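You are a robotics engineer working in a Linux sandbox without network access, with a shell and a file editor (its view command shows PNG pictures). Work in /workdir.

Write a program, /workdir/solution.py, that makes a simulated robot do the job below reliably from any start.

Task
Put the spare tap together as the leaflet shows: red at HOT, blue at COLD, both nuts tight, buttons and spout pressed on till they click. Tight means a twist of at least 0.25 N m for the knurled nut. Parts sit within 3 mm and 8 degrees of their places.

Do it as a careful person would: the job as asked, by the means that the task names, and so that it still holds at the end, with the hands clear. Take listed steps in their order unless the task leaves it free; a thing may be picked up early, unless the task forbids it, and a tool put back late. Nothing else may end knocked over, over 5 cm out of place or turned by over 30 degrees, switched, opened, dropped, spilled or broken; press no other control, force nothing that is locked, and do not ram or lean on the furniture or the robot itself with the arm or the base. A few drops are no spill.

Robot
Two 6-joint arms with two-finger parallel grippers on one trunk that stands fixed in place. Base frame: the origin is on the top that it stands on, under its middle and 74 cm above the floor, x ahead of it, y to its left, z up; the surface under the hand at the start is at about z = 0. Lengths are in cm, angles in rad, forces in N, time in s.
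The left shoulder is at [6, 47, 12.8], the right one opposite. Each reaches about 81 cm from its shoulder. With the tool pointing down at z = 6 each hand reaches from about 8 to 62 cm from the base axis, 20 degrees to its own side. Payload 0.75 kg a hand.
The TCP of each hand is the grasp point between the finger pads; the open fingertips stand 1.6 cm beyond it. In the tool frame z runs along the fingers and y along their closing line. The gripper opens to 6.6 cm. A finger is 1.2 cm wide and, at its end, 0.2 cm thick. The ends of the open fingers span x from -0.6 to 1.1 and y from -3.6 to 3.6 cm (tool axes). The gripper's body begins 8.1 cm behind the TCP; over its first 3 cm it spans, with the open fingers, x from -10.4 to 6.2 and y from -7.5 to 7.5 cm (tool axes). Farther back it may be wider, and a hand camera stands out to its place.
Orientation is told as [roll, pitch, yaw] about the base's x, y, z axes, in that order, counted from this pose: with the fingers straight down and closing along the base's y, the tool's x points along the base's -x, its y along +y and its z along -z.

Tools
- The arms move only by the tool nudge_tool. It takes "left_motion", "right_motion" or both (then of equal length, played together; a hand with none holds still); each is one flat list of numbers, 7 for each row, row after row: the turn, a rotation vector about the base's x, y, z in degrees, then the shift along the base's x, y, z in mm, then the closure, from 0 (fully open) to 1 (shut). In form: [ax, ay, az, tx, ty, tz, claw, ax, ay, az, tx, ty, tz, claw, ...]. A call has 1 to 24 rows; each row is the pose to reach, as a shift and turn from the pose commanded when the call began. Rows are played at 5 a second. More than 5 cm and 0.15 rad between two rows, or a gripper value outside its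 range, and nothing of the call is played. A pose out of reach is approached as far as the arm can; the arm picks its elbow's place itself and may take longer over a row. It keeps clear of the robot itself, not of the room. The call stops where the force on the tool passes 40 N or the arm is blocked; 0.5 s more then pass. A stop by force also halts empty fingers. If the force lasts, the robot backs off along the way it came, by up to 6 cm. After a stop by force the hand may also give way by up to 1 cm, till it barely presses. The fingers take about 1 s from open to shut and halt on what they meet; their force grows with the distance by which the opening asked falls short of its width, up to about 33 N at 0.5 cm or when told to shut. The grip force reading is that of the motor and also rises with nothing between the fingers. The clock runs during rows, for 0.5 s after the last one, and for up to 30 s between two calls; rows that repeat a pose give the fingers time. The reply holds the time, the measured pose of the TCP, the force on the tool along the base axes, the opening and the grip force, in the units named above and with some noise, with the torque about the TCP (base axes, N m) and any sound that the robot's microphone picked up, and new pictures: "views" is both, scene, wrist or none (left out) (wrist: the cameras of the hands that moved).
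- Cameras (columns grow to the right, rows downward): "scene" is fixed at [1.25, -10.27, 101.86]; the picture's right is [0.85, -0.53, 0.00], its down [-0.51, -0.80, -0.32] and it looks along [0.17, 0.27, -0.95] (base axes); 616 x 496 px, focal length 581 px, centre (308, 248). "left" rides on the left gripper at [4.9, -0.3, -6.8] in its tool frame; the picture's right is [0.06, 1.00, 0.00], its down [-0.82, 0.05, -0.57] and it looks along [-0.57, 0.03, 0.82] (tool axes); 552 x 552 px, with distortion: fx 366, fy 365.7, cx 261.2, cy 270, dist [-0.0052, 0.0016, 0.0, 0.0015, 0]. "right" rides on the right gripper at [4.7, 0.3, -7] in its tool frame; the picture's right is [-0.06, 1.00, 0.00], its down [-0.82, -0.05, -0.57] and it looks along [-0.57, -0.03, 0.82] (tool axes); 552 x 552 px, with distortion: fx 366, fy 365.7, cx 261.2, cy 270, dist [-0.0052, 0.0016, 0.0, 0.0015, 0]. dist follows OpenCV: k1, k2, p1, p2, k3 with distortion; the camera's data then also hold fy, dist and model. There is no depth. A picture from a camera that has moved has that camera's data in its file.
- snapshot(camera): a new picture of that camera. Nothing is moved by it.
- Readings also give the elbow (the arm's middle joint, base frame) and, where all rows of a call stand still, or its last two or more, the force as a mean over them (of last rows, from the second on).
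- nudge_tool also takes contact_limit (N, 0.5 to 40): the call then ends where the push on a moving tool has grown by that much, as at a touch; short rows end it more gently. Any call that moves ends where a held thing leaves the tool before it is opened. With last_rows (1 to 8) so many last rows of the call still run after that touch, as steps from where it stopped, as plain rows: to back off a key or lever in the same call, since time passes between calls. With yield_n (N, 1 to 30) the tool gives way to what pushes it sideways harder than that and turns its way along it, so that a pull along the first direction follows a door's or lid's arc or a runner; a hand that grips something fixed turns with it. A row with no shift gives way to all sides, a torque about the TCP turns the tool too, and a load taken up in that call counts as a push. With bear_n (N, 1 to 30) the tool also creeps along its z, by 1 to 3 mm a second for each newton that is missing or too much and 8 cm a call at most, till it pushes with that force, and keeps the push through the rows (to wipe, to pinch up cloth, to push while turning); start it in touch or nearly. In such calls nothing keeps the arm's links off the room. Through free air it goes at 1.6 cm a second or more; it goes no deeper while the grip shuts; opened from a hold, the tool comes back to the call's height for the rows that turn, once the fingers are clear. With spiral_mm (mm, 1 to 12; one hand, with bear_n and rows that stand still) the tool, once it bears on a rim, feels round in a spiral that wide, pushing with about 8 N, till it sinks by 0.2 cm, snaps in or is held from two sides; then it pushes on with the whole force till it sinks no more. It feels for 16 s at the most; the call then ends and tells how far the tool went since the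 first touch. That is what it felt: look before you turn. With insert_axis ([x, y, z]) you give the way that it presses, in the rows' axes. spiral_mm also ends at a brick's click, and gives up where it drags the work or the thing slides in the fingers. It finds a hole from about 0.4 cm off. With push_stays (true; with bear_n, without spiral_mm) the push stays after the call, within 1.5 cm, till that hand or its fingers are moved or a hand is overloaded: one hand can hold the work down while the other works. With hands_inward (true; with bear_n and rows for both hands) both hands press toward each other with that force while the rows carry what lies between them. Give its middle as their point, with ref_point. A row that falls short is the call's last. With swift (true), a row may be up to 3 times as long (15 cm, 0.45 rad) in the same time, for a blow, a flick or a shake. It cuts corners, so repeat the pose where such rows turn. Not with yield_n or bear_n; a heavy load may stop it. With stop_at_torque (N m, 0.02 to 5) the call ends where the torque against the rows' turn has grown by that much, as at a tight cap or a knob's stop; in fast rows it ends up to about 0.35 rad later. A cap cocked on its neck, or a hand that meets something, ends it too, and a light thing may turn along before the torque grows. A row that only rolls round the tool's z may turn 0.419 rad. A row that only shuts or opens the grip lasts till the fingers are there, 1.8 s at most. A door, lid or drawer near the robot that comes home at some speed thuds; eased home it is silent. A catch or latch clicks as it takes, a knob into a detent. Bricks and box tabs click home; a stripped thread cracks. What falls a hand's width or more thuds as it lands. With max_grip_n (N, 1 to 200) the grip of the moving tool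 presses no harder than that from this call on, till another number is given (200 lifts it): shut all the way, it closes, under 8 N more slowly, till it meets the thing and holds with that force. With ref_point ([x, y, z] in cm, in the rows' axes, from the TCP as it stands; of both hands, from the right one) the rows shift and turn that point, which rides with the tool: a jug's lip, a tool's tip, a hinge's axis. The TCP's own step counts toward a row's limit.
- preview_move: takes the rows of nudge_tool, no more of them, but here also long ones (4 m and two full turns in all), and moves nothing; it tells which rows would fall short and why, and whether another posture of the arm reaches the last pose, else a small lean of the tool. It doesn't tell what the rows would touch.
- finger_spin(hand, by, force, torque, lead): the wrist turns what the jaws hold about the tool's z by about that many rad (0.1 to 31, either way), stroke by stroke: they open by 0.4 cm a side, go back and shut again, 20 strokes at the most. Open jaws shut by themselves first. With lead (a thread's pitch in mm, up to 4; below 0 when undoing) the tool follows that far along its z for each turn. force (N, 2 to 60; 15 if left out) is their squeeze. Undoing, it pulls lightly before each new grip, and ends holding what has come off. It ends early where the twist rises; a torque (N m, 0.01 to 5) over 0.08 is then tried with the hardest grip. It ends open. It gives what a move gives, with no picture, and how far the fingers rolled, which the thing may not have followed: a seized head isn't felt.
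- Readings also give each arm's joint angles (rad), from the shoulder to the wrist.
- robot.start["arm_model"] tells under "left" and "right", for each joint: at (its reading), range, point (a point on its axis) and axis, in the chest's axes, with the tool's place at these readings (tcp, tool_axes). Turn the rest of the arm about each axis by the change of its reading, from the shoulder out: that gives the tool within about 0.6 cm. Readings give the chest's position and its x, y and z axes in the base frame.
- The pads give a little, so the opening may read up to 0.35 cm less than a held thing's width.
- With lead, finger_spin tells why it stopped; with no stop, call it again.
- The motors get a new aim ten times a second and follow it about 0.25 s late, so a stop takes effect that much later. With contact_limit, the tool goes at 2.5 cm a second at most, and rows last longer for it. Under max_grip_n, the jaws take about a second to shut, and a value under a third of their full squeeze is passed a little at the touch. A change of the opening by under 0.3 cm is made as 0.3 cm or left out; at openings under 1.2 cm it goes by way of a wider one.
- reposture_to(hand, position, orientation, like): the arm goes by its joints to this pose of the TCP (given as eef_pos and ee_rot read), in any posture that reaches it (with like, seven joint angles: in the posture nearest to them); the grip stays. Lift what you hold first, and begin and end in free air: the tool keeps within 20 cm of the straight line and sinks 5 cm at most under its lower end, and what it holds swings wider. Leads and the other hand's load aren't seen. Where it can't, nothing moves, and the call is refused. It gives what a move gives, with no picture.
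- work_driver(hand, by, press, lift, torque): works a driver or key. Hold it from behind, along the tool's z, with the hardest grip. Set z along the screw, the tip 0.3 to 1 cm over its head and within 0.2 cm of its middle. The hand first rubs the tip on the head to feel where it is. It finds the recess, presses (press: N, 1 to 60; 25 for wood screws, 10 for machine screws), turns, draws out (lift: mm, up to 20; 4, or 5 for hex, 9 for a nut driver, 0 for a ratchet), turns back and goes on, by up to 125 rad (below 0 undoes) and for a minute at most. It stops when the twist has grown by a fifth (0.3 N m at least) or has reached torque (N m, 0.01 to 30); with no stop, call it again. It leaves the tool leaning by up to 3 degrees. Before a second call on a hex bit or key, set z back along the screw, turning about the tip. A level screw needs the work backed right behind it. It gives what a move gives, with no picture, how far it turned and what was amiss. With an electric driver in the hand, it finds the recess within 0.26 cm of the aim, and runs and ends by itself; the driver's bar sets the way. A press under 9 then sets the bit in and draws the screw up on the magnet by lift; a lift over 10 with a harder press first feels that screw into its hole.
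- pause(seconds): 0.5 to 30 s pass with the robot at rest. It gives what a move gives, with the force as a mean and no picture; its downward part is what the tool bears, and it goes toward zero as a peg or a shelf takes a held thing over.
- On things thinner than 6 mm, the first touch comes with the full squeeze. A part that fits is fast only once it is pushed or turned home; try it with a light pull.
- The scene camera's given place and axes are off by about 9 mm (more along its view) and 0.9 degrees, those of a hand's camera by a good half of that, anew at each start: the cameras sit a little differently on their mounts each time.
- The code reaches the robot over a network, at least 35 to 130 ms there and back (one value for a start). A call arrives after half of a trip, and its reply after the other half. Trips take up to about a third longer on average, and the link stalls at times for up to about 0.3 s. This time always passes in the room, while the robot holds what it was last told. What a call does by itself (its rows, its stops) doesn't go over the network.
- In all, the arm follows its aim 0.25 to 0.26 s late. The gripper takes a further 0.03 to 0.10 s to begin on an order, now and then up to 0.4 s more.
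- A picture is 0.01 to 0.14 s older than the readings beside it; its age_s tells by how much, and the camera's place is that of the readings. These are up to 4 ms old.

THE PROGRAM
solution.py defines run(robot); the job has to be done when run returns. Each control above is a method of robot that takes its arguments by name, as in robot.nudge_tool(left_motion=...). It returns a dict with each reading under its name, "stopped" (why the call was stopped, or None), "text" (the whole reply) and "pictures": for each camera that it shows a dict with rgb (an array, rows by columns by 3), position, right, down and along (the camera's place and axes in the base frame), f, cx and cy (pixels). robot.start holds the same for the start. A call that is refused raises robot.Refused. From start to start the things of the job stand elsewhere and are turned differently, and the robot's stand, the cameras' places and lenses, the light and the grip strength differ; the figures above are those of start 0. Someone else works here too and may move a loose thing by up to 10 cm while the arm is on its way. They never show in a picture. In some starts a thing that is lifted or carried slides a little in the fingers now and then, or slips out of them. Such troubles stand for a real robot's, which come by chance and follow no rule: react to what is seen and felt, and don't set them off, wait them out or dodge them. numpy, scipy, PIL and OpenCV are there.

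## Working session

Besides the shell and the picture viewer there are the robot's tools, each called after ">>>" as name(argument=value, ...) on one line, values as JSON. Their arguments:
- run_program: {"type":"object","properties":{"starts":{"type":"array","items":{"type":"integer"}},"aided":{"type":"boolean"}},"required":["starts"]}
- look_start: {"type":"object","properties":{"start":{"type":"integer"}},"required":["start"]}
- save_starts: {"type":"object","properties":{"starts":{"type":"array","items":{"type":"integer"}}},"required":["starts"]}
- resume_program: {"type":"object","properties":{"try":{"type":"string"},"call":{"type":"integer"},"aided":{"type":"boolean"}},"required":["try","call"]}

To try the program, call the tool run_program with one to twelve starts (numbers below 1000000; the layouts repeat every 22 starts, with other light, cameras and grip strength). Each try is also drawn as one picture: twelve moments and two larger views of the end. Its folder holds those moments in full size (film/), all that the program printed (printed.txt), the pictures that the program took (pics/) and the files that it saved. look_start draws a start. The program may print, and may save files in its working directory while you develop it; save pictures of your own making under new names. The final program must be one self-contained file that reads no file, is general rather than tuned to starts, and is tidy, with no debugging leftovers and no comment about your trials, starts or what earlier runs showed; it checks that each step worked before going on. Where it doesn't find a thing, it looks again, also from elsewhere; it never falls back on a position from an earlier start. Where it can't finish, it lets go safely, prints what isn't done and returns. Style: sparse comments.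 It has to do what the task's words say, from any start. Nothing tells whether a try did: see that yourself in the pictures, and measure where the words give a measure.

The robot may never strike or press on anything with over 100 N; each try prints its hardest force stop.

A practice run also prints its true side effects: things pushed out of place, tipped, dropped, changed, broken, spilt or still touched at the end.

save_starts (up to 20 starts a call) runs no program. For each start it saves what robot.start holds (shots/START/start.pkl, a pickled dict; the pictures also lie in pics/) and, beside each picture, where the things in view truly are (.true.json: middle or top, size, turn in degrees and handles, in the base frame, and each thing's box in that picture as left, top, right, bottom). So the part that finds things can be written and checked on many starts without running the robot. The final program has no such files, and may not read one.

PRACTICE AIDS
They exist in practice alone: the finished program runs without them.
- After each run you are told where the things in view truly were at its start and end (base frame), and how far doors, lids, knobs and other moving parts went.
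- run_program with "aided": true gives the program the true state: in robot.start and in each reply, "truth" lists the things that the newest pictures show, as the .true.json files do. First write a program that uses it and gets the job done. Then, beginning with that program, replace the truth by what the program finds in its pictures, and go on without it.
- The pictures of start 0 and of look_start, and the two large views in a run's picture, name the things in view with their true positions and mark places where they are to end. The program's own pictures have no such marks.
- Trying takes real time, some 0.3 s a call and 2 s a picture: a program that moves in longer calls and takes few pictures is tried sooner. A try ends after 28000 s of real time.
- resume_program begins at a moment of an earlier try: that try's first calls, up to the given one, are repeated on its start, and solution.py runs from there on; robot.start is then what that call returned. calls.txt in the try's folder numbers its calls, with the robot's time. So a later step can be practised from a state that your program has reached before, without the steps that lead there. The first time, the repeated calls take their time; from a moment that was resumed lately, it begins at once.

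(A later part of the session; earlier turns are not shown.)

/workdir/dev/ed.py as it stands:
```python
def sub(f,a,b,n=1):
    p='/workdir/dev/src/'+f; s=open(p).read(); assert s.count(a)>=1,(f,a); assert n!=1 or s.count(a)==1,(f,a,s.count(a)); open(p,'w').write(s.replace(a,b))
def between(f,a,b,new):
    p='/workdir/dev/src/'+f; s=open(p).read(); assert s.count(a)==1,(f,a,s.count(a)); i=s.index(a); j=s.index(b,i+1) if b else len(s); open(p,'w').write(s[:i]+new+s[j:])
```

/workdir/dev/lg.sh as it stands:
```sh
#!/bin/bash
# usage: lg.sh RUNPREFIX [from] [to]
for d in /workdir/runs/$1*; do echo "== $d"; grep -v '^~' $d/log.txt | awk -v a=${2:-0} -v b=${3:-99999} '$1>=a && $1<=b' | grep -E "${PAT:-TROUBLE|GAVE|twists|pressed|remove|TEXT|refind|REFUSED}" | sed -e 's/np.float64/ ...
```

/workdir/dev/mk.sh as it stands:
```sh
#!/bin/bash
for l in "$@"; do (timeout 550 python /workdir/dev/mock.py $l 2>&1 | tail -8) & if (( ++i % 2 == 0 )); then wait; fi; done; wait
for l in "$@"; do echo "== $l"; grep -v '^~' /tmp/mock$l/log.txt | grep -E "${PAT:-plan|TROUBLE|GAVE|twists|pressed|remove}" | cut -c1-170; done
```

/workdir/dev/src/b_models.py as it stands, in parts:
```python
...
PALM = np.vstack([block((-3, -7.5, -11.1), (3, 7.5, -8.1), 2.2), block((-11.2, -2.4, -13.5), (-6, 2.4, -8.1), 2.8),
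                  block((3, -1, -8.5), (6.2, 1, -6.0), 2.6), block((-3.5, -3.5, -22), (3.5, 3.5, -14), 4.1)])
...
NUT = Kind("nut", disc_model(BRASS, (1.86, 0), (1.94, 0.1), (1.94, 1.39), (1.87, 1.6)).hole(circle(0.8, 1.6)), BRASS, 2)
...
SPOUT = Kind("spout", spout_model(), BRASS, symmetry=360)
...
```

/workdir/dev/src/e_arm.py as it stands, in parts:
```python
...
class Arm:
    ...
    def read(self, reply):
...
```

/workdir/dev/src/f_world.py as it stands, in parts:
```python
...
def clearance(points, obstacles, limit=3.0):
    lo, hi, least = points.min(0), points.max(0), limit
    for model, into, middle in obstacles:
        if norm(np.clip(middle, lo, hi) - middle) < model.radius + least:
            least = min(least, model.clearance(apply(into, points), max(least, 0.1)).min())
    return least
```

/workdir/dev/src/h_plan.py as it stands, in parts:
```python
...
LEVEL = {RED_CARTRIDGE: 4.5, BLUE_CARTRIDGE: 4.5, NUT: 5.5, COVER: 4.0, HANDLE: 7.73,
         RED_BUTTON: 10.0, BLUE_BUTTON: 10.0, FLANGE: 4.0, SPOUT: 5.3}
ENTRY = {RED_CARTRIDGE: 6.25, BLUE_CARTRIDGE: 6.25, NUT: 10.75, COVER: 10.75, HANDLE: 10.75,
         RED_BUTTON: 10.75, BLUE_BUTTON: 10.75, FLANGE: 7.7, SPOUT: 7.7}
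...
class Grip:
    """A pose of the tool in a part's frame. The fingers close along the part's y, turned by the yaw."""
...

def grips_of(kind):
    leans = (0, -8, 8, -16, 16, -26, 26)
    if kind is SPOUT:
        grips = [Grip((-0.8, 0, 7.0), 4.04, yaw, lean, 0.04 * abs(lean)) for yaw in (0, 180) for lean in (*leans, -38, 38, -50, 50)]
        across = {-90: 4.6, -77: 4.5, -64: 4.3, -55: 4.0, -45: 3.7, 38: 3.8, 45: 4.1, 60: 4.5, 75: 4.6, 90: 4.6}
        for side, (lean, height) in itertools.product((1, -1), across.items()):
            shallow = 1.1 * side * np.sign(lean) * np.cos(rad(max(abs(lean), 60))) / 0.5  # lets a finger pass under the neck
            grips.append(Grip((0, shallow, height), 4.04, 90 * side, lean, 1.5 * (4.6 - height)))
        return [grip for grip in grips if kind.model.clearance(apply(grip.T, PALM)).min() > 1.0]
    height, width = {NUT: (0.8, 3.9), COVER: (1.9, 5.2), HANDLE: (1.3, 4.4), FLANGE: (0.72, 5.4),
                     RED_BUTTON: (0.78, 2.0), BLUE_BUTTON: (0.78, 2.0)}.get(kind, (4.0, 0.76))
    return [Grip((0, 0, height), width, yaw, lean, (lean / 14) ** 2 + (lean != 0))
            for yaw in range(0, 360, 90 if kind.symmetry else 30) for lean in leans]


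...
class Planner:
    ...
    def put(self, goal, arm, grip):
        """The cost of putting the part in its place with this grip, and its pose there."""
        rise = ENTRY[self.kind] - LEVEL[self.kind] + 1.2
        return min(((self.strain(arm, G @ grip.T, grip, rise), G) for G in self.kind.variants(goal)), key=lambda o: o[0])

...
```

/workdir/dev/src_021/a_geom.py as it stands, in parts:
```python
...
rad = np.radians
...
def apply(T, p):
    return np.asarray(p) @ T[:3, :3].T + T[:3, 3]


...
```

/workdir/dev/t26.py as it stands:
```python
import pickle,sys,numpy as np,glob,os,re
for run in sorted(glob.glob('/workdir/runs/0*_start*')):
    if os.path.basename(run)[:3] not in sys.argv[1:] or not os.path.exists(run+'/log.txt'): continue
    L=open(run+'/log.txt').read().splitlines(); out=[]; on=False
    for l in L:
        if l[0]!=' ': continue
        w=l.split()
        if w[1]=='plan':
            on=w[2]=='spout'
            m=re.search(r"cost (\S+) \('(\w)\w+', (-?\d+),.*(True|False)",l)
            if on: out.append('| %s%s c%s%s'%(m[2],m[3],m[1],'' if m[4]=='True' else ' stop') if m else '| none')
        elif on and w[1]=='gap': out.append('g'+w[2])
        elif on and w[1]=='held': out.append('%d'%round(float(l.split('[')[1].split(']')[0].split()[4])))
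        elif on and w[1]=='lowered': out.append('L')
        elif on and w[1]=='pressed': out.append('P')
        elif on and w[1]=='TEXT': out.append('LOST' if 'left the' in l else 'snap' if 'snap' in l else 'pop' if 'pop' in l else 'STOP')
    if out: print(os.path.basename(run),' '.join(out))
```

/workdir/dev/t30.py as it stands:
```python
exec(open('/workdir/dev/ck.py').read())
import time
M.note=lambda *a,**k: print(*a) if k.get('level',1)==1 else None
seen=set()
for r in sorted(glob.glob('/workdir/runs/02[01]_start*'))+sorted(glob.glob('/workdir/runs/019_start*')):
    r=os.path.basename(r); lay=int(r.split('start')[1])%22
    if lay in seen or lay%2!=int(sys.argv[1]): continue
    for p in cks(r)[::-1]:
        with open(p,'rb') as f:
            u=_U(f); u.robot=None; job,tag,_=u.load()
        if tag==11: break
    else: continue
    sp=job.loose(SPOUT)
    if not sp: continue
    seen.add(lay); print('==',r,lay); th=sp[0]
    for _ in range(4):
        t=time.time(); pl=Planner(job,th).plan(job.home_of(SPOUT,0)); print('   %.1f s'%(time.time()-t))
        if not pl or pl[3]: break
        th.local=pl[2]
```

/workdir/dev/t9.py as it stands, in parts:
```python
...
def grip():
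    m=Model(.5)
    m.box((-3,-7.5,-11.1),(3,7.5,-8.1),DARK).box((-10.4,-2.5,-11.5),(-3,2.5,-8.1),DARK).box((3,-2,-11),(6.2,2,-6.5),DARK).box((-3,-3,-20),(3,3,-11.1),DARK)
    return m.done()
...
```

```bash
cd /workdir; python - <<'E'
exec(open('/workdir/dev/ed.py').read())
between('h_plan.py','''def grips_of(kind):''','''    height, width = {NUT''','''LEANS = (0, -8, 8, -16, 16, -26, 26)


def spout_grips():
    """From above across its sides; from a side under the neck; and, too weak to fit it with, from a side by the cap."""
    grips = [Grip((-0.8, 0, 7.0), 4.04, yaw, lean, 0.04 * abs(lean)) for yaw in (0, 180) for lean in (*LEANS, -38, 38, -50, 50)]
    heights = {-90: 4.6, -77: 4.5, -64: 4.3, -55: 4.0, -45: 3.7, 38: 3.8, 45: 4.1, 60: 4.5, 75: 4.6, 90: 4.6}
    for side, lean in itertools.product((1, -1), heights):
        near = side * np.sign(lean) * min(2.2 * np.cos(rad(lean)), 1.1)
        grips.append(Grip((0, near, heights[lean]), 4.04, 90 * side, lean, 1.5 * (4.6 - heights[lean])))
        if abs(lean) <= 60:
            grips.append(Grip((0, near, 9.4), 4.38, 90 * side, lean, WEAK, 0.8))
    return [grip for grip in grips if SPOUT.model.clearance(apply(grip.T, PALM)).min() > 1.0]


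def grips_of(kind):
    if kind is SPOUT:
        return spout_grips()
''')
sub('h_plan.py','for lean in leans]','for lean in LEANS]')
sub('h_plan.py','''LEANS = (0, -8, 8, -16, 16, -26, 26)
''','''LEANS = (0, -8, 8, -16, 16, -26, 26)
WEAK = 10  # the cost of a grip that only serves to move a part over the table
''')
sub('h_plan.py','''        rise = ENTRY[self.kind] - LEVEL[self.kind] + 1.2
''','''        if grip.cost >= WEAK:
            return np.inf, goal
        rise = ENTRY[self.kind] - LEVEL[self.kind] + 1.2
''')
E
python dev/build.py;  (python dev/t30.py 0 > /tmp/o0 2>&1 & python dev/t30.py 1 > /tmp/o1 2>&1; wait); cat /tmp/o0 /tmp/o1 | sed 's/plan spout//; s/array//; s/  */ /g' | tr '\n' ' ' | sed 's/==/\n/g; s/ight//g; s/[(),]//g; s/  */ /g' | cut -c1-300
```

```text
2155 lines

 020_start66 0 [ 9.17 -21.05 2.03] 15 19 cost 2.5 'r' 45 [34.95 5.12 5.28] 0 True 0.1 s 
 020_start70 4 [ 29.08 -28.69 2.14] 5 19 cost 7.2 'r' 90 [ 7.91 -13.66 2.19] 90 False 12.0 s [ 15. -12. 2.19] 15 19 cost 2.0 'r' 45 [34.77 0.3 5.27] 0 True 0.1 s 
 020_start72 6 [ 25.42 -21.95 2.11] 8 20 cost 4.2 'r' 45 [30.23 9.77 5.27] 0 True 0.1 s 
 020_start74 8 [ 38.56 -41.48 3.02] 15 20 cost 2.0 'r' 45 [ 34.97 -10.41 5.25] 0 True 0.1 s 
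 020_start76 10 [ 28.38 -42.18 2.09] 4 24 cost 17.1 'r' 38 [ 3.53 -11.91 1.17] 35 False 5.4 s [ 9. -16.5 2.62] 26 24 cost 0.4 'r' 0 [30.12 -4.97 5.27] 0 True 0.2 s 
 021_start68 2 [ 30.96 -46.07 2.65] 15 16 cost 2.9 'r' 45 [ 40.2 -10.23 5.24] 0 True 0.1 s 
 021_start80 14 [30. -8.73 2.17] 17 18 cost 2.9 'r' 38 [35.09 4.77 5.31] 0 True 0.1 s 
 021_start82 16 [ 43.39 -28.4 2.82] 3 14 cost 7.2 'r' 90 [ 6.41 -15.16 2.19] 90 False 16.5 s [ 13.5 -13.5 2.19] 15 14 cost 1.8 'r' 45 [39.82 -5.29 5.27] 0 True 0.1 s 
 021_start84 18 [ 43.13 -40.26 2.18] 15 19 cost 1.9 'r' 45 [34.84 -5.02 5.29] 0 True 0.1 s 
 019_start64 20 [ 37.19 -22.46 2.11] 15 16 cost 1.8 'r' 45 [40.97 10.1 5.27] 0 True 0.1 s 
 020_start53 9 [ 44.94 -12.48 2.74] 3 16 cost 8.4 'r' 75 [12.41 -3.16 2.19] 90 False 18.5 s [19.5 -1.5 2.19] 17 16 cost 1.9 'r' 45 [40.19 9.79 5.27] 0 True 0.1 s 
 020_start67 1 [ 50.92 -27.29 3.07] 4 12 cost 7.0 'r' -90 [ 9.41 -8.84 2.19] 90 False 9.2 s [ 16.5 -10.5 2.19] 26 12 cost 1.8 'left' 45 [39.93 -0.02 5.29] 0 True 0.1 s 
 020_start69 3 [ 24.03 -34.53 2.15] 1 12 cost 8.0 'r' 90 [ 9.41 -12.16 2.19] 90 False 8.8 s [ 16.5 -10.5 2.19] 13 12 cost 1.8 'r' 45 [39.91 0.31 5.27] 0 True 0.1 s 
 020_start71 5 [ 28.22 -34.57 2.07] 2 18 cost 8.4 'r' 90 [11.9 -9.98 2.19] 90 False 19.4 s [18. -6. 2.19] 14 18 cost 2.1 'r' 45 [35.28 5.16 5.28] 0 True 0.1 s 
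 020_start73 7 [ 28.35 -35.69 2.79] 15 27 cost 4.5 'r' 45 [30.48 0.13 5.26] 0 True 0.1 s 
 021_start77 11 [ 32.77 -39.92 2.12] 15 18 cost 2.2 'r' 45 [35.12 -5.07 5.28] 0 True 0.1 s 
 021_start79 13 [ 39.9 -31.77 2.11] 2 19 cost 7.3 'r' 75 [ 9.41 -7.34 2.19] 90 False 14.8 s [16.5 -9. 2.19] 24 19 cost 1.8 'left' 45 [34.57 5.07 5.29] 0 True 0.1 s 
 021_start83 17 [ 24.03 -34.57 2.14] 3 18 cost 7.2 'r' 90 [ 5.9 -18.98 2.19] 90 False 17.6 s [ 12. -15. 2.19] 15 18 cost 1.8 'r' 45 [35.34 -4.89 5.27] 0 True 0.1 s 
 021_start85 19 [ 31.26 -32.68 2.15] 15 13 cost 2.0 'r' 45 [40.11 5. 5.28] 0 True 0.1 s 
 019_start59 15 [ 47.51 -22.73 6.57] 26 14 cost 2.1 'r' 45 [40.21 5.49 5.26] 0 True 0.1 s 
 019_start65 21 [ 38.37 -36.33 2.68] 15 28 cost 2.2 'r' 45 [30.18 -0.15 5.28] 0 True 0.1 s 
```

```bash
cd /workdir; PAT="plan spout|TROUBLE|GAVE|pressed" dev/mk.sh 10 4 2>&1 | tail -30
```

```text
mock 4 58 s
mock 10 101 s
== 10
 188 TROUBLE the red cartridge does not go on
 191 TROUBLE the red cartridge has moved in the fingers
 842 plan spout [ 28.22 -42.18   2.11] 4 24 cost 17.3 ('right', 38, array([  3.53, -11.91,   1.17]), 35, False)
 865 plan spout [  8.93 -16.4    2.62] 30 24 cost 0.4 ('right', 0, array([29.92, -5.02,  5.3 ]), 0, True)
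== 4
 575 plan spout [ 29.03 -28.97   2.11] 4 20 cost 7.2 ('right', 90, array([  7.91, -13.66,   2.19]), 90, False)
 597 plan spout [ 15.02 -11.95   2.19] 15 20 cost 2.0 ('right', 45, array([34.94,  0.02,  5.3 ]), 0, True)
```

>>> run_program(starts=[76,75,83,80,85,81,68,88,89,91,94,95])

```text
start 76: the program ran to its end; ended at 1296 s after 843 calls; force stops 0; side effects: none; picture: runs/022_start76/film.png
truly, at the start (base frame, cm): red cartridge middle [42.1, 1.2, 3.2], turned 91.0 degrees; valve cover middle [26.4, 35.2, 1.7], turned -92.0 degrees; square handle middle [36.1, 12.8, 1.1], turned 78.0 degrees; blue cartridge middle [19.4, 21.5, 3.2], turned -143.0 degrees; valve cover middle [42.3, 25.3, 1.7], turned 11.0 degrees; square handle middle [0.0, 9.8, 1.1], turned -40.0 degrees; spout flange middle [38.7, -24.8, 0.7], turned -78.0 degrees; knurled nut middle [19.5, -12.3, 0.8], turned 78.0 degrees; red button middle [23.0, 15.6, 0.6], turned -41.0 degrees; knurled nut middle [19.4, -19.1, 0.8], turned 129.0 degrees; blue button middle [27.9, 16.8, 0.6], turned 70.0 degrees; tap spout middle [28.2, -42.2, 2.1], turned 102.0 degrees; leaflet middle [55.7, -0.8, 13.3], turned -90.0 degrees; spout stand middle [28.8, -33.8, 1.7], turned -95.0 degrees; cartridge stand middle [16.5, 2.0, 0.7], turned -90.0 degrees
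truly, at the end (base frame, cm): valve cover middle [30.0, -15.0, 5.7], turned 90.0 degrees; square handle middle [30.0, 5.0, 8.8], turned -90.0 degrees; valve cover middle [30.0, 4.9, 5.7], turned -90.0 degrees; square handle middle [30.0, -15.0, 8.8], turned 0.0 degrees; spout flange middle [30.0, -4.9, 4.7], turned 90.0 degrees; red button middle [30.0, 5.0, 10.6], turned 10.0 degrees; blue button middle [30.0, -15.0, 10.6], turned -175.0 degrees; tap spout middle [25.0, -5.0, 10.8], turned -90.0 degrees; spout stand middle [28.8, -33.8, 1.7], turned -95.0 degrees

start 75: the program ran to its end; ended at 1373 s after 833 calls; force stops 1, the hardest at 40 N; side effects: none; picture: runs/022_start75/film.png
truly, at the start (base frame, cm): red cartridge middle [29.7, -12.3, 3.2], turned 94.0 degrees; valve cover middle [28.4, 27.4, 1.7], turned -113.0 degrees; square handle middle [20.2, 32.5, 1.1], turned 73.0 degrees; blue cartridge middle [51.7, 6.8, 3.2], turned -104.0 degrees; valve cover middle [48.5, 49.4, 1.7], turned 22.0 degrees; square handle middle [33.8, 44.7, 1.1], turned 10.0 degrees; spout flange middle [26.5, -23.4, 0.7], turned -17.0 degrees; knurled nut middle [11.4, 11.2, 0.8], turned -60.0 degrees; red button middle [32.9, 18.8, 0.6], turned -94.0 degrees; knurled nut middle [17.6, -4.4, 0.8], turned 52.0 degrees; blue button middle [20.0, 26.9, 0.6], turned -112.0 degrees; tap spout middle [45.0, -12.3, 2.6], turned 20.0 degrees; cartridge stand middle [26.5, 17.0, 0.7], turned -90.0 degrees; spout stand middle [42.7, -17.0, 1.7], turned -90.0 degrees; leaflet middle [65.4, 21.2, 13.3], turned -91.0 degrees
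truly, at the end (base frame, cm): valve cover middle [40.0, 20.0, 5.7], turned 0.0 degrees; square handle middle [40.0, 20.0, 8.8], turned 89.0 degrees; valve cover middle [40.0, -0.1, 5.7], turned 90.0 degrees; square handle middle [40.0, 0.0, 8.8], turned 90.0 degrees; spout flange middle [40.0, 10.0, 4.7], turned 90.0 degrees; red button middle [40.0, 20.0, 10.6], turned -129.0 degrees; blue button middle [40.0, 0.0, 10.6], turned 94.0 degrees; tap spout middle [35.0, 10.0, 10.8], turned -90.0 degrees; cartridge stand middle [26.5, 17.0, 0.7], turned -90.0 degrees

start 83: the program ran to its end; ended at 1274 s after 778 calls; force stops 0; side effects: none; picture: runs/022_start83/film.png
truly, at the start (base frame, cm): red cartridge middle [28.2, -1.5, 3.2], turned 127.0 degrees; valve cover middle [29.8, 33.1, 1.7], turned -30.0 degrees; square handle middle [49.5, 21.6, 1.1], turned 62.0 degrees; blue cartridge middle [42.9, 2.6, 3.2], turned 29.0 degrees; valve cover middle [30.7, 21.8, 1.7], turned -94.0 degrees; square handle middle [12.4, 10.9, 1.1], turned 69.0 degrees; spout flange middle [11.8, -20.7, 0.7], turned 40.0 degrees; knurled nut middle [24.2, -7.4, 0.8], turned 15.0 degrees; red button middle [26.0, 11.0, 0.6], turned 105.0 degrees; knurled nut middle [21.9, -21.8, 0.8], turned -147.0 degrees; blue button middle [20.3, 29.9, 0.6], turned -113.0 degrees; tap spout middle [23.6, -34.7, 2.1], turned 15.0 degrees; spout stand middle [33.8, -35.4, 1.7], turned -93.0 degrees; cartridge stand middle [21.5, 2.0, 0.7], turned -90.0 degrees; leaflet middle [61.5, -8.6, 13.3], turned -90.0 degrees
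truly, at the end (base frame, cm): valve cover middle [35.0, -15.0, 5.7], turned -180.0 degrees; square handle middle [35.0, 4.9, 8.8], turned -90.0 degrees; valve cover middle [34.9, 5.1, 5.7], turned 180.0 degrees; square handle middle [35.0, -15.0, 8.8], turned 90.0 degrees; spout flange middle [35.0, -4.9, 4.7], turned 90.0 degrees; red button middle [35.0, 5.0, 10.6], turned -104.0 degrees; blue button middle [35.0, -15.0, 10.6], turned -30.0 degrees; tap spout middle [30.0, -5.0, 10.8], turned -90.0 degrees; spout stand middle [33.8, -35.4, 1.7], turned -93.0 degrees

start 80: the program ran to its end; ended at 1017 s after 661 calls; force stops 0; side effects: none; picture: runs/022_start80/film.png
truly, at the start (base frame, cm): red cartridge middle [26.5, 11.4, 3.2], turned 85.0 degrees; valve cover middle [53.7, 46.0, 1.7], turned -140.0 degrees; square handle middle [30.0, 43.0, 1.1], turned -93.0 degrees; blue cartridge middle [20.3, 30.0, 3.2], turned -63.0 degrees; valve cover middle [31.1, 25.2, 1.7], turned -14.0 degrees; square handle middle [28.4, 33.9, 1.1], turned 71.0 degrees; spout flange middle [23.9, -25.3, 0.7], turned -64.0 degrees; knurled nut middle [15.4, 5.9, 0.8], turned 10.0 degrees; red button middle [15.6, 28.1, 0.6], turned 57.0 degrees; knurled nut middle [14.6, -14.3, 0.8], turned 66.0 degrees; blue button middle [18.2, 37.0, 0.6], turned 77.0 degrees; tap spout middle [30.1, -8.5, 2.1], turned 93.0 degrees; spout stand middle [37.7, -22.0, 1.7], turned -90.0 degrees; cartridge stand middle [21.5, 12.0, 0.7], turned -90.0 degrees; leaflet middle [56.5, 15.1, 13.3], turned -99.0 degrees
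truly, at the end (base frame, cm): valve cover middle [35.0, -5.1, 5.7], turned -90.0 degrees; square handle middle [35.0, -5.1, 8.8], turned 0.0 degrees; valve cover middle [35.1, 14.9, 5.7], turned 90.0 degrees; square handle middle [35.0, 15.0, 8.8], turned 90.0 degrees; spout flange middle [35.1, 5.1, 4.7], turned 180.0 degrees; red button middle [35.0, 15.0, 10.6], turned 57.0 degrees; blue button middle [35.0, -5.0, 10.6], turned -169.0 degrees; tap spout middle [30.0, 5.0, 10.8], turned -90.0 degrees; spout stand middle [37.7, -22.0, 1.7], turned -90.0 degrees

start 85: the program ran to its end; ended at 1105 s after 718 calls; force stops 0; side effects: none; picture: runs/022_start85/film.png
truly, at the start (base frame, cm): red cartridge middle [47.0, 17.3, 3.2], turned 104.0 degrees; valve cover middle [45.6, 24.8, 1.7], turned 151.0 degrees; square handle middle [34.6, 39.6, 1.1], turned 124.0 degrees; blue cartridge middle [23.0, 26.0, 3.2], turned -171.0 degrees; valve cover middle [55.8, 39.4, 1.7], turned 177.0 degrees; square handle middle [23.9, 37.5, 1.1], turned -164.0 degrees; spout flange middle [25.5, -14.0, 0.7], turned 137.0 degrees; knurled nut middle [33.4, -3.8, 0.8], turned 1.0 degrees; red button middle [29.3, 24.0, 0.6], turned -70.0 degrees; knurled nut middle [16.1, -16.4, 0.8], turned 81.0 degrees; blue button middle [41.6, 35.2, 0.6], turned -166.0 degrees; tap spout middle [31.6, -32.7, 2.1], turned 128.0 degrees; cartridge stand middle [26.5, 12.0, 0.7], turned -90.0 degrees; spout stand middle [27.6, -25.8, 1.7], turned -78.0 degrees; leaflet middle [63.7, -0.6, 13.3], turned -89.0 degrees
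truly, at the end (base frame, cm): valve cover middle [40.1, 15.0, 5.7], turned 90.0 degrees; square handle middle [40.0, 15.0, 8.8], turned 180.0 degrees; valve cover middle [40.0, -5.0, 5.7], turned 180.0 degrees; square handle middle [40.0, -5.0, 8.8], turned -90.0 degrees; spout flange middle [40.0, 5.0, 4.7], turned -180.0 degrees; red button middle [40.0, 15.0, 10.6], turned -21.0 degrees; blue button middle [40.0, -5.0, 10.6], turned -135.0 degrees; tap spout middle [35.0, 5.0, 10.8], turned -90.0 degrees; spout stand middle [27.6, -25.8, 1.7], turned -78.0 degrees

start 81: the program ran to its end; ended at 1159 s after 710 calls; force stops 0; side effects: none; picture: runs/022_start81/film.png
truly, at the start (base frame, cm): red cartridge middle [34.9, 25.5, 3.2], turned -131.0 degrees; valve cover middle [51.2, 36.4, 1.7], turned 119.0 degrees; square handle middle [23.8, 23.3, 1.1], turned 29.0 degrees; blue cartridge middle [49.4, -4.2, 3.2], turned -157.0 degrees; valve cover middle [48.2, 11.1, 1.7], turned -123.0 degrees; square handle middle [25.8, 42.5, 1.1], turned -151.0 degrees; spout flange middle [32.1, -6.5, 0.7], turned 178.0 degrees; knurled nut middle [21.9, 1.4, 0.8], turned 90.0 degrees; red button middle [19.8, 15.8, 0.6], turned 57.0 degrees; knurled nut middle [22.1, -15.0, 0.8], turned 58.0 degrees; blue button middle [30.8, 31.0, 0.6], turned -51.0 degrees; tap spout middle [47.1, -23.3, 6.5], turned -119.0 degrees; cartridge stand middle [26.5, 12.0, 0.7], turned -90.0 degrees; spout stand middle [49.7, -24.8, 1.7], turned -119.0 degrees; leaflet middle [64.6, 5.4, 13.3], turned -91.0 degrees
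truly, at the end (base frame, cm): valve cover middle [40.1, -5.1, 5.7], turned 90.0 degrees; square handle middle [40.0, 14.9, 8.8], turned 0.0 degrees; valve cover middle [40.1, 14.9, 5.7], turned 180.0 degrees; square handle middle [40.1, -5.0, 8.8], turned -90.0 degrees; spout flange middle [40.1, 4.9, 4.7], turned 180.0 degrees; red button middle [40.0, 15.0, 10.6], turned 92.0 degrees; blue button middle [40.0, -5.0, 10.6], turned 7.0 degrees; tap spout middle [35.0, 5.0, 10.8], turned -90.0 degrees

start 68: the program ran to its end; ended at 1104 s after 680 calls; force stops 0; side effects: none; picture: runs/022_start68/film.png
truly, at the start (base frame, cm): red cartridge middle [25.4, -24.2, 3.2], turned -1.0 degrees; valve cover middle [11.8, 5.3, 1.7], turned 149.0 degrees; square handle middle [14.8, -11.3, 1.1], turned -115.0 degrees; blue cartridge middle [17.4, -2.1, 3.2], turned -158.0 degrees; valve cover middle [49.8, 24.1, 1.7], turned -41.0 degrees; square handle middle [32.3, 13.8, 1.1], turned 90.0 degrees; spout flange middle [14.7, -27.1, 0.7], turned -102.0 degrees; knurled nut middle [34.0, -10.3, 0.8], turned -174.0 degrees; red button middle [28.6, 6.8, 0.6], turned 118.0 degrees; knurled nut middle [25.5, -15.3, 0.8], turned -85.0 degrees; blue button middle [27.4, 23.8, 0.6], turned 107.0 degrees; tap spout middle [30.7, -45.8, 2.6], turned -102.0 degrees; spout stand middle [35.5, -37.4, 1.7], turned -87.0 degrees
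truly, at the end (base frame, cm): valve cover middle [40.0, -20.0, 5.7], turned 90.0 degrees; square handle middle [40.0, -20.0, 8.8], turned -180.0 degrees; valve cover middle [40.1, 0.0, 5.7], turned -90.0 degrees; square handle middle [40.1, 0.0, 8.8], turned -90.0 degrees; spout flange middle [40.0, -10.0, 4.7], turned 180.0 degrees; red button middle [40.0, 0.0, 10.6], turned 116.0 degrees; blue button middle [40.0, -20.0, 10.6], turned 134.0 degrees; tap spout middle [35.0, -10.0, 10.8], turned -90.0 degrees; spout stand middle [35.5, -37.4, 1.7], turned -87.0 degrees

start 88: the program ran to its end; ended at 1092 s after 703 calls; force stops 3, the hardest at 40 N; side effects: none; picture: runs/022_start88/film.png
truly, at the start (base frame, cm): red cartridge middle [14.1, 32.8, 3.2], turned 42.0 degrees; valve cover middle [43.0, 20.9, 1.7], turned -93.0 degrees; square handle middle [16.1, 22.0, 1.1], turned 5.0 degrees; blue cartridge middle [42.9, 29.1, 3.2], turned -32.0 degrees; valve cover middle [51.2, 46.7, 1.7], turned -111.0 degrees; square handle middle [34.9, 36.5, 1.1], turned 139.0 degrees; spout flange middle [16.3, -5.7, 0.7], turned 72.0 degrees; knurled nut middle [13.0, 2.6, 0.8], turned 42.0 degrees; red button middle [37.5, 26.3, 0.6], turned 93.0 degrees; knurled nut middle [26.0, -9.1, 0.8], turned 59.0 degrees; blue button middle [22.5, 32.9, 0.6], turned 128.0 degrees; tap spout middle [38.2, -7.7, 4.3], turned 172.0 degrees; spout stand middle [37.7, -22.0, 1.7], turned -90.0 degrees; cartridge stand middle [21.5, 12.0, 0.7], turned -90.0 degrees; leaflet middle [59.6, 13.2, 13.3], turned -93.0 degrees
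truly, at the end (base frame, cm): valve cover middle [35.1, 15.0, 5.7], turned -90.0 degrees; square handle middle [35.0, 15.0, 8.8], turned 0.0 degrees; valve cover middle [35.0, -5.0, 5.7], turned 180.0 degrees; square handle middle [35.0, -5.0, 8.8], turned -87.0 degrees; spout flange middle [35.1, 5.0, 4.7], turned 90.0 degrees; red button middle [35.0, 14.9, 10.6], turned -13.0 degrees; blue button middle [35.0, -5.0, 10.6], turned -45.0 degrees; tap spout middle [17.8, -5.8, 2.6], turned -51.0 degrees; spout stand middle [37.7, -22.0, 1.7], turned -90.0 degrees
Stopped because the arm was stopped. Not done: spout

start 89: the program ran to its end; ended at 1310 s after 850 calls; force stops 0; side effects: none; picture: runs/022_start89/film.png
truly, at the start (base frame, cm): red cartridge middle [49.4, 12.2, 3.2], turned 125.0 degrees; valve cover middle [15.5, 31.5, 1.7], turned -107.0 degrees; square handle middle [53.1, 34.6, 1.1], turned 20.0 degrees; blue cartridge middle [48.5, -3.5, 3.2], turned 124.0 degrees; valve cover middle [16.2, 4.0, 1.7], turned 23.0 degrees; square handle middle [44.3, 36.1, 1.1], turned -97.0 degrees; spout flange middle [10.6, -19.1, 0.7], turned -123.0 degrees; knurled nut middle [28.2, -3.7, 0.8], turned -101.0 degrees; red button middle [26.3, 23.4, 0.6], turned -173.0 degrees; knurled nut middle [27.3, -15.0, 0.8], turned -103.0 degrees; blue button middle [20.5, 15.8, 0.6], turned -53.0 degrees; tap spout middle [51.1, -27.2, 3.0], turned -135.0 degrees; cartridge stand middle [26.5, 7.0, 0.7], turned -90.0 degrees; spout stand middle [42.9, -32.6, 1.7], turned -70.0 degrees; leaflet middle [65.6, 5.6, 13.3], turned -88.0 degrees
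truly, at the end (base frame, cm): valve cover middle [40.1, -9.9, 5.7], turned -90.0 degrees; square handle middle [40.0, -9.9, 8.8], turned 1.0 degrees; valve cover middle [40.1, 10.1, 5.7], turned 0.0 degrees; square handle middle [40.0, 10.0, 8.8], turned 180.0 degrees; spout flange middle [40.0, 0.0, 4.7], turned 90.0 degrees; red button middle [40.0, 10.0, 10.6], turned -179.0 degrees; blue button middle [40.0, -9.9, 10.6], turned -80.0 degrees; tap spout middle [35.0, 0.0, 10.8], turned -90.0 degrees; spout stand middle [42.9, -32.6, 1.7], turned -70.0 degrees

start 91: the program ran to its end; ended at 1295 s after 825 calls; force stops 0; side effects: none; picture: runs/022_start91/film.png
truly, at the start (base frame, cm): red cartridge middle [48.5, -7.0, 3.2], turned -67.0 degrees; valve cover middle [34.4, 22.0, 1.7], turned -40.0 degrees; square handle middle [53.0, 35.1, 1.1], turned 1.0 degrees; blue cartridge middle [9.9, 20.8, 3.2], turned -94.0 degrees; valve cover middle [49.1, 12.1, 1.7], turned 112.0 degrees; square handle middle [21.5, 31.8, 1.1], turned 36.0 degrees; spout flange middle [28.7, -3.5, 0.7], turned 156.0 degrees; knurled nut middle [17.9, 6.3, 0.8], turned -100.0 degrees; red button middle [16.8, 12.5, 0.6], turned -177.0 degrees; knurled nut middle [17.5, -15.8, 0.8], turned -99.0 degrees; blue button middle [35.7, 31.8, 0.6], turned 173.0 degrees; tap spout middle [23.8, -34.7, 2.1], turned 72.0 degrees; cartridge stand middle [26.5, 7.0, 0.7], turned -90.0 degrees; spout stand middle [28.5, -26.4, 1.7], turned -66.0 degrees; leaflet middle [65.5, 2.1, 13.3], turned -88.0 degrees
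truly, at the end (base frame, cm): valve cover middle [40.0, -10.0, 5.7], turned -90.0 degrees; square handle middle [40.1, 9.9, 8.8], turned -91.0 degrees; valve cover middle [40.1, 9.9, 5.7], turned 0.0 degrees; square handle middle [40.0, -10.0, 8.8], turned -180.0 degrees; spout flange middle [40.0, 0.1, 4.7], turned -180.0 degrees; red button middle [40.0, 10.0, 10.6], turned 171.0 degrees; blue button middle [40.0, -10.0, 10.6], turned -156.0 degrees; tap spout middle [35.0, 0.0, 10.8], turned -90.0 degrees; spout stand middle [28.6, -26.3, 1.7], turned -67.0 degrees

start 94: the program ran to its end; ended at 1071 s after 677 calls; force stops 0; side effects: none; picture: runs/022_start94/film.png
truly, at the start (base frame, cm): red cartridge middle [23.1, -11.5, 3.2], turned -98.0 degrees; valve cover middle [34.7, 31.4, 1.7], turned 1.0 degrees; square handle middle [20.9, 27.9, 1.1], turned -109.0 degrees; blue cartridge middle [41.3, 16.2, 3.2], turned -97.0 degrees; valve cover middle [31.5, 41.4, 1.7], turned 63.0 degrees; square handle middle [47.3, 38.6, 1.1], turned 0.0 degrees; spout flange middle [10.3, -17.7, 0.7], turned 72.0 degrees; knurled nut middle [11.5, 5.5, 0.8], turned -146.0 degrees; red button middle [5.3, 19.5, 0.6], turned -131.0 degrees; knurled nut middle [23.2, 7.2, 0.8], turned 129.0 degrees; blue button middle [9.8, 25.4, 0.6], turned -102.0 degrees; tap spout middle [25.6, -21.8, 2.1], turned 83.0 degrees; spout stand middle [32.7, -17.0, 1.7], turned -90.0 degrees; cartridge stand middle [16.5, 17.0, 0.7], turned -90.0 degrees; leaflet middle [55.3, 10.4, 13.3], turned -93.0 degrees
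truly, at the end (base frame, cm): valve cover middle [30.0, 20.1, 5.7], turned -90.0 degrees; square handle middle [30.0, 20.0, 8.8], turned -90.0 degrees; valve cover middle [30.0, 0.0, 5.7], turned 0.0 degrees; square handle middle [30.0, 0.1, 8.8], turned 0.0 degrees; spout flange middle [30.0, 10.0, 4.7], turned 0.0 degrees; red button middle [30.0, 20.0, 10.6], turned -102.0 degrees; blue button middle [30.0, 0.1, 10.6], turned -104.0 degrees; tap spout middle [25.0, 10.0, 10.8], turned -90.0 degrees; cartridge stand middle [16.5, 17.0, 0.7], turned -90.0 degrees; spout stand middle [32.7, -17.0, 1.7], turned -90.0 degrees

start 95: the program ran to its end; ended at 1158 s after 746 calls; force stops 0; side effects: none; picture: runs/022_start95/film.png
truly, at the start (base frame, cm): red cartridge middle [23.9, -0.1, 3.2], turned -134.0 degrees; valve cover middle [28.9, 33.5, 1.7], turned 13.0 degrees; square handle middle [16.3, 23.1, 1.1], turned -45.0 degrees; blue cartridge middle [38.3, -3.0, 3.2], turned 95.0 degrees; valve cover middle [27.8, 23.3, 1.7], turned 147.0 degrees; square handle middle [-1.0, 17.6, 1.1], turned -18.0 degrees; spout flange middle [12.5, -28.2, 0.7], turned 173.0 degrees; knurled nut middle [6.7, -8.0, 0.8], turned 68.0 degrees; red button middle [9.2, 6.8, 0.6], turned 95.0 degrees; knurled nut middle [12.7, -15.7, 0.8], turned -131.0 degrees; blue button middle [17.7, 16.4, 0.6], turned 32.0 degrees; tap spout middle [27.6, -35.9, 2.8], turned -78.0 degrees; spout stand middle [28.7, -29.0, 1.7], turned -76.0 degrees
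truly, at the end (base frame, cm): valve cover middle [30.0, -10.0, 5.7], turned 90.0 degrees; square handle middle [30.0, 10.0, 8.8], turned -90.0 degrees; valve cover middle [30.1, 9.9, 5.7], turned 90.0 degrees; square handle middle [30.1, -10.0, 8.8], turned 90.0 degrees; spout flange middle [30.0, 0.0, 4.7], turned 180.0 degrees; red button middle [30.0, 10.0, 10.6], turned -80.0 degrees; blue button middle [30.0, -10.0, 10.6], turned 5.0 degrees; tap spout middle [25.0, 0.0, 10.8], turned -90.0 degrees; spout stand middle [28.7, -29.0, 1.7], turned -76.0 degrees
```

```bash
cd /workdir; python dev/t26.py 022; PAT="TROUBLE|GAVE|stopped" W=130 dev/lg.sh 022 | grep -v "^$" | sed 's/TEXT nudge_tool//; s/.workdir.runs.//'
```

```text
022_start68 | r45 c2.9 g4.06 -1 -1 -1 L -2 snap P
022_start75 | r90 c8.5 stop g4.08 STOP STOP 0 | l-90 c7.1 stop | r90 c7.3 stop g4.08 0 0 | r45 c1.9 g4.08 0 -5 STOP STOP 19 | r45 c1.8 g4.08 1 0 STOP 19 19 STOP 19 19 L 21 snap P
022_start76 | r38 c17.1 stop g4.37 0 1 | r0 c0.4 g4.07 1 1 1 L 1 snap P
022_start80 | r38 c2.9 g4.08 -1 -1 -1 L -4 snap P
022_start81 | r45 c2.1 g4.07 0 0 0 L -3 snap P
022_start83 | r90 c7.2 stop g4.08 0 -1 | r45 c1.9 g4.08 0 -4 -4 L -5 snap P
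022_start85 | r45 c2.1 g4.08 0 0 0 L -1 snap P
022_start88 | r0 c6.1 stop g4.07 0 0 | l0 c0.8 g4.07 0 STOP STOP STOP STOP STOP STOP STOP STOP STOP STOP -57 -56
022_start89 | r-90 c7.0 stop g4.08 0 0 | l45 c1.7 g4.08 1 1 1 L 0 0 L -4 snap P
022_start91 | r90 c8.1 stop g4.08 -1 0 | r45 c1.8 g4.08 1 1 1 L -2 snap P
022_start94 | r45 c4.3 g4.07 -1 -1 -1 L -6 snap P
022_start95 | r45 c4.4 g4.08 -1 -1 -1 L -5 snap P
== 022_start68
 195  ['stopped in row 20 (right hand): the torque grew by the amount asked; ']
 292  ['stopped in row 20 (right hand): the torque grew by the amount asked; ']
== 022_start75
 215  ['stopped in row 22 (left hand): the torque grew by the amount asked; ']
 332  ['stopped in row 23 (left hand): the torque grew by the amount asked; ']
 666  ['stopped in row 5 (right hand): the arm was blocked; ']
 666 TROUBLE the arm was stopped
 669  ['stopped in row 6 (right hand): the arm was blocked; ']
 669 TROUBLE the arm was stopped
 698 TROUBLE the fingers did not get round the spout
 742  ['stopped in row 6 (right hand): the arm was blocked; ']
 742 TROUBLE the arm was stopped
 745  ['stopped in row 8 (right hand): the arm was blocked; ']
 745 TROUBLE the arm was stopped
 781  ['stopped in row 6 (right hand): the force on the tool passed its limit at 40 N ; ']
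 781 TROUBLE the arm was stopped
 791  ['stopped in row 1 (right hand): the arm was blocked; ']
 791 TROUBLE the arm was stopped
== 022_start76
 256  ['stopped in row 19 (left hand): the torque grew by the amount asked; ']
 358  ['stopped in row 19 (right hand): the torque grew by the amount asked; ']
== 022_start80
 196  ['stopped in row 19 (left hand): the torque grew by the amount asked; ']
 297  ['stopped in row 19 (right hand): the torque grew by the amount asked; ']
== 022_start81
 242  ['stopped in row 19 (left hand): the torque grew by the amount asked; ']
 338  ['stopped in row 23 (right hand): the torque grew by the amount asked; ']
== 022_start83
 209  ['stopped in row 23 (left hand): the torque grew by the amount asked; ']
 224 TROUBLE the nut is not where it was
 317  ['stopped in row 23 (right hand): the torque grew by the amount asked; ']
 432  ['stopped in row 5 (right hand): the held thing left the tool; ']
 432 TROUBLE the arm was stopped
== 022_start85
 38 TROUBLE the red cartridge is not where it was
 75 TROUBLE the blue cartridge is not where it was
 234  ['stopped in row 19 (left hand): the torque grew by the amount asked; ']
 348  ['stopped in row 20 (right hand): the torque grew by the amount asked; ']
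== 022_start88
 231  ['stopped in row 20 (left hand): the torque grew by the amount asked; ']
 336  ['stopped in row 19 (right hand): the torque grew by the amount asked; ']
 411 TROUBLE the cover is not where it was
 666  ['stopped in row 5 (left hand): the arm was blocked; ']
 666 TROUBLE the arm was stopped
 669  ['stopped in row 5 (left hand): the arm was blocked; ']
 669 TROUBLE the arm was stopped
 672  ['stopped in row 5 (left hand): the arm was blocked; ']
 672 TROUBLE the arm was stopped
 675  ['stopped in row 5 (left hand): the arm was blocked; ']
 675 TROUBLE the arm was stopped
 676  ['stopped in row 11 (left hand): the arm was blocked; ']
 677  ['stopped in row 6 (left hand): the arm was blocked; ']
 677 TROUBLE the arm was stopped
 678  ['stopped in row 12 (left hand): the arm was blocked; ']
 679  ['stopped in row 6 (left hand): the force on the tool passed its limit at 40 N ; ']
 679 TROUBLE the arm was stopped
 682  ['stopped in row 5 (left hand): the force on the tool passed its limit at 40 N ; ']
 682 TROUBLE the arm was stopped
 684  ['stopped in row 6 (left hand): the force on the tool passed its limit at 40 N ; ']
 684 TROUBLE the arm was stopped
 684 GAVE UP the arm was stopped
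 687 TROUBLE the spout has moved in the fingers
Stopped because the arm was stopped. Not done: spout
== 022_start89
 224  ['stopped in row 22 (left hand): the torque grew by the amount asked; ']
 343  ['stopped in row 23 (right hand): the torque grew by the amount asked; ']
== 022_start91
 231  ['stopped in row 22 (left hand): the torque grew by the amount asked; ']
 337  ['stopped in row 19 (right hand): the torque grew by the amount asked; ']
 513 TROUBLE the handle is not where it was
== 022_start94
 205  ['stopped in row 19 (left hand): the torque grew by the amount asked; ']
 312  ['stopped in row 4 (right hand): the torque grew by the amount asked; ']
== 022_start95
 212  ['stopped in row 22 (left hand): the torque grew by the amount asked; ']
 218  ['stopped in row 3 (left hand): the torque grew by the amount asked; ']
 334  ['stopped in row 20 (right hand): the torque grew by the amount asked; ']
 565 TROUBLE the red button was not gripped
 568 TROUBLE the red button is not where it was
```

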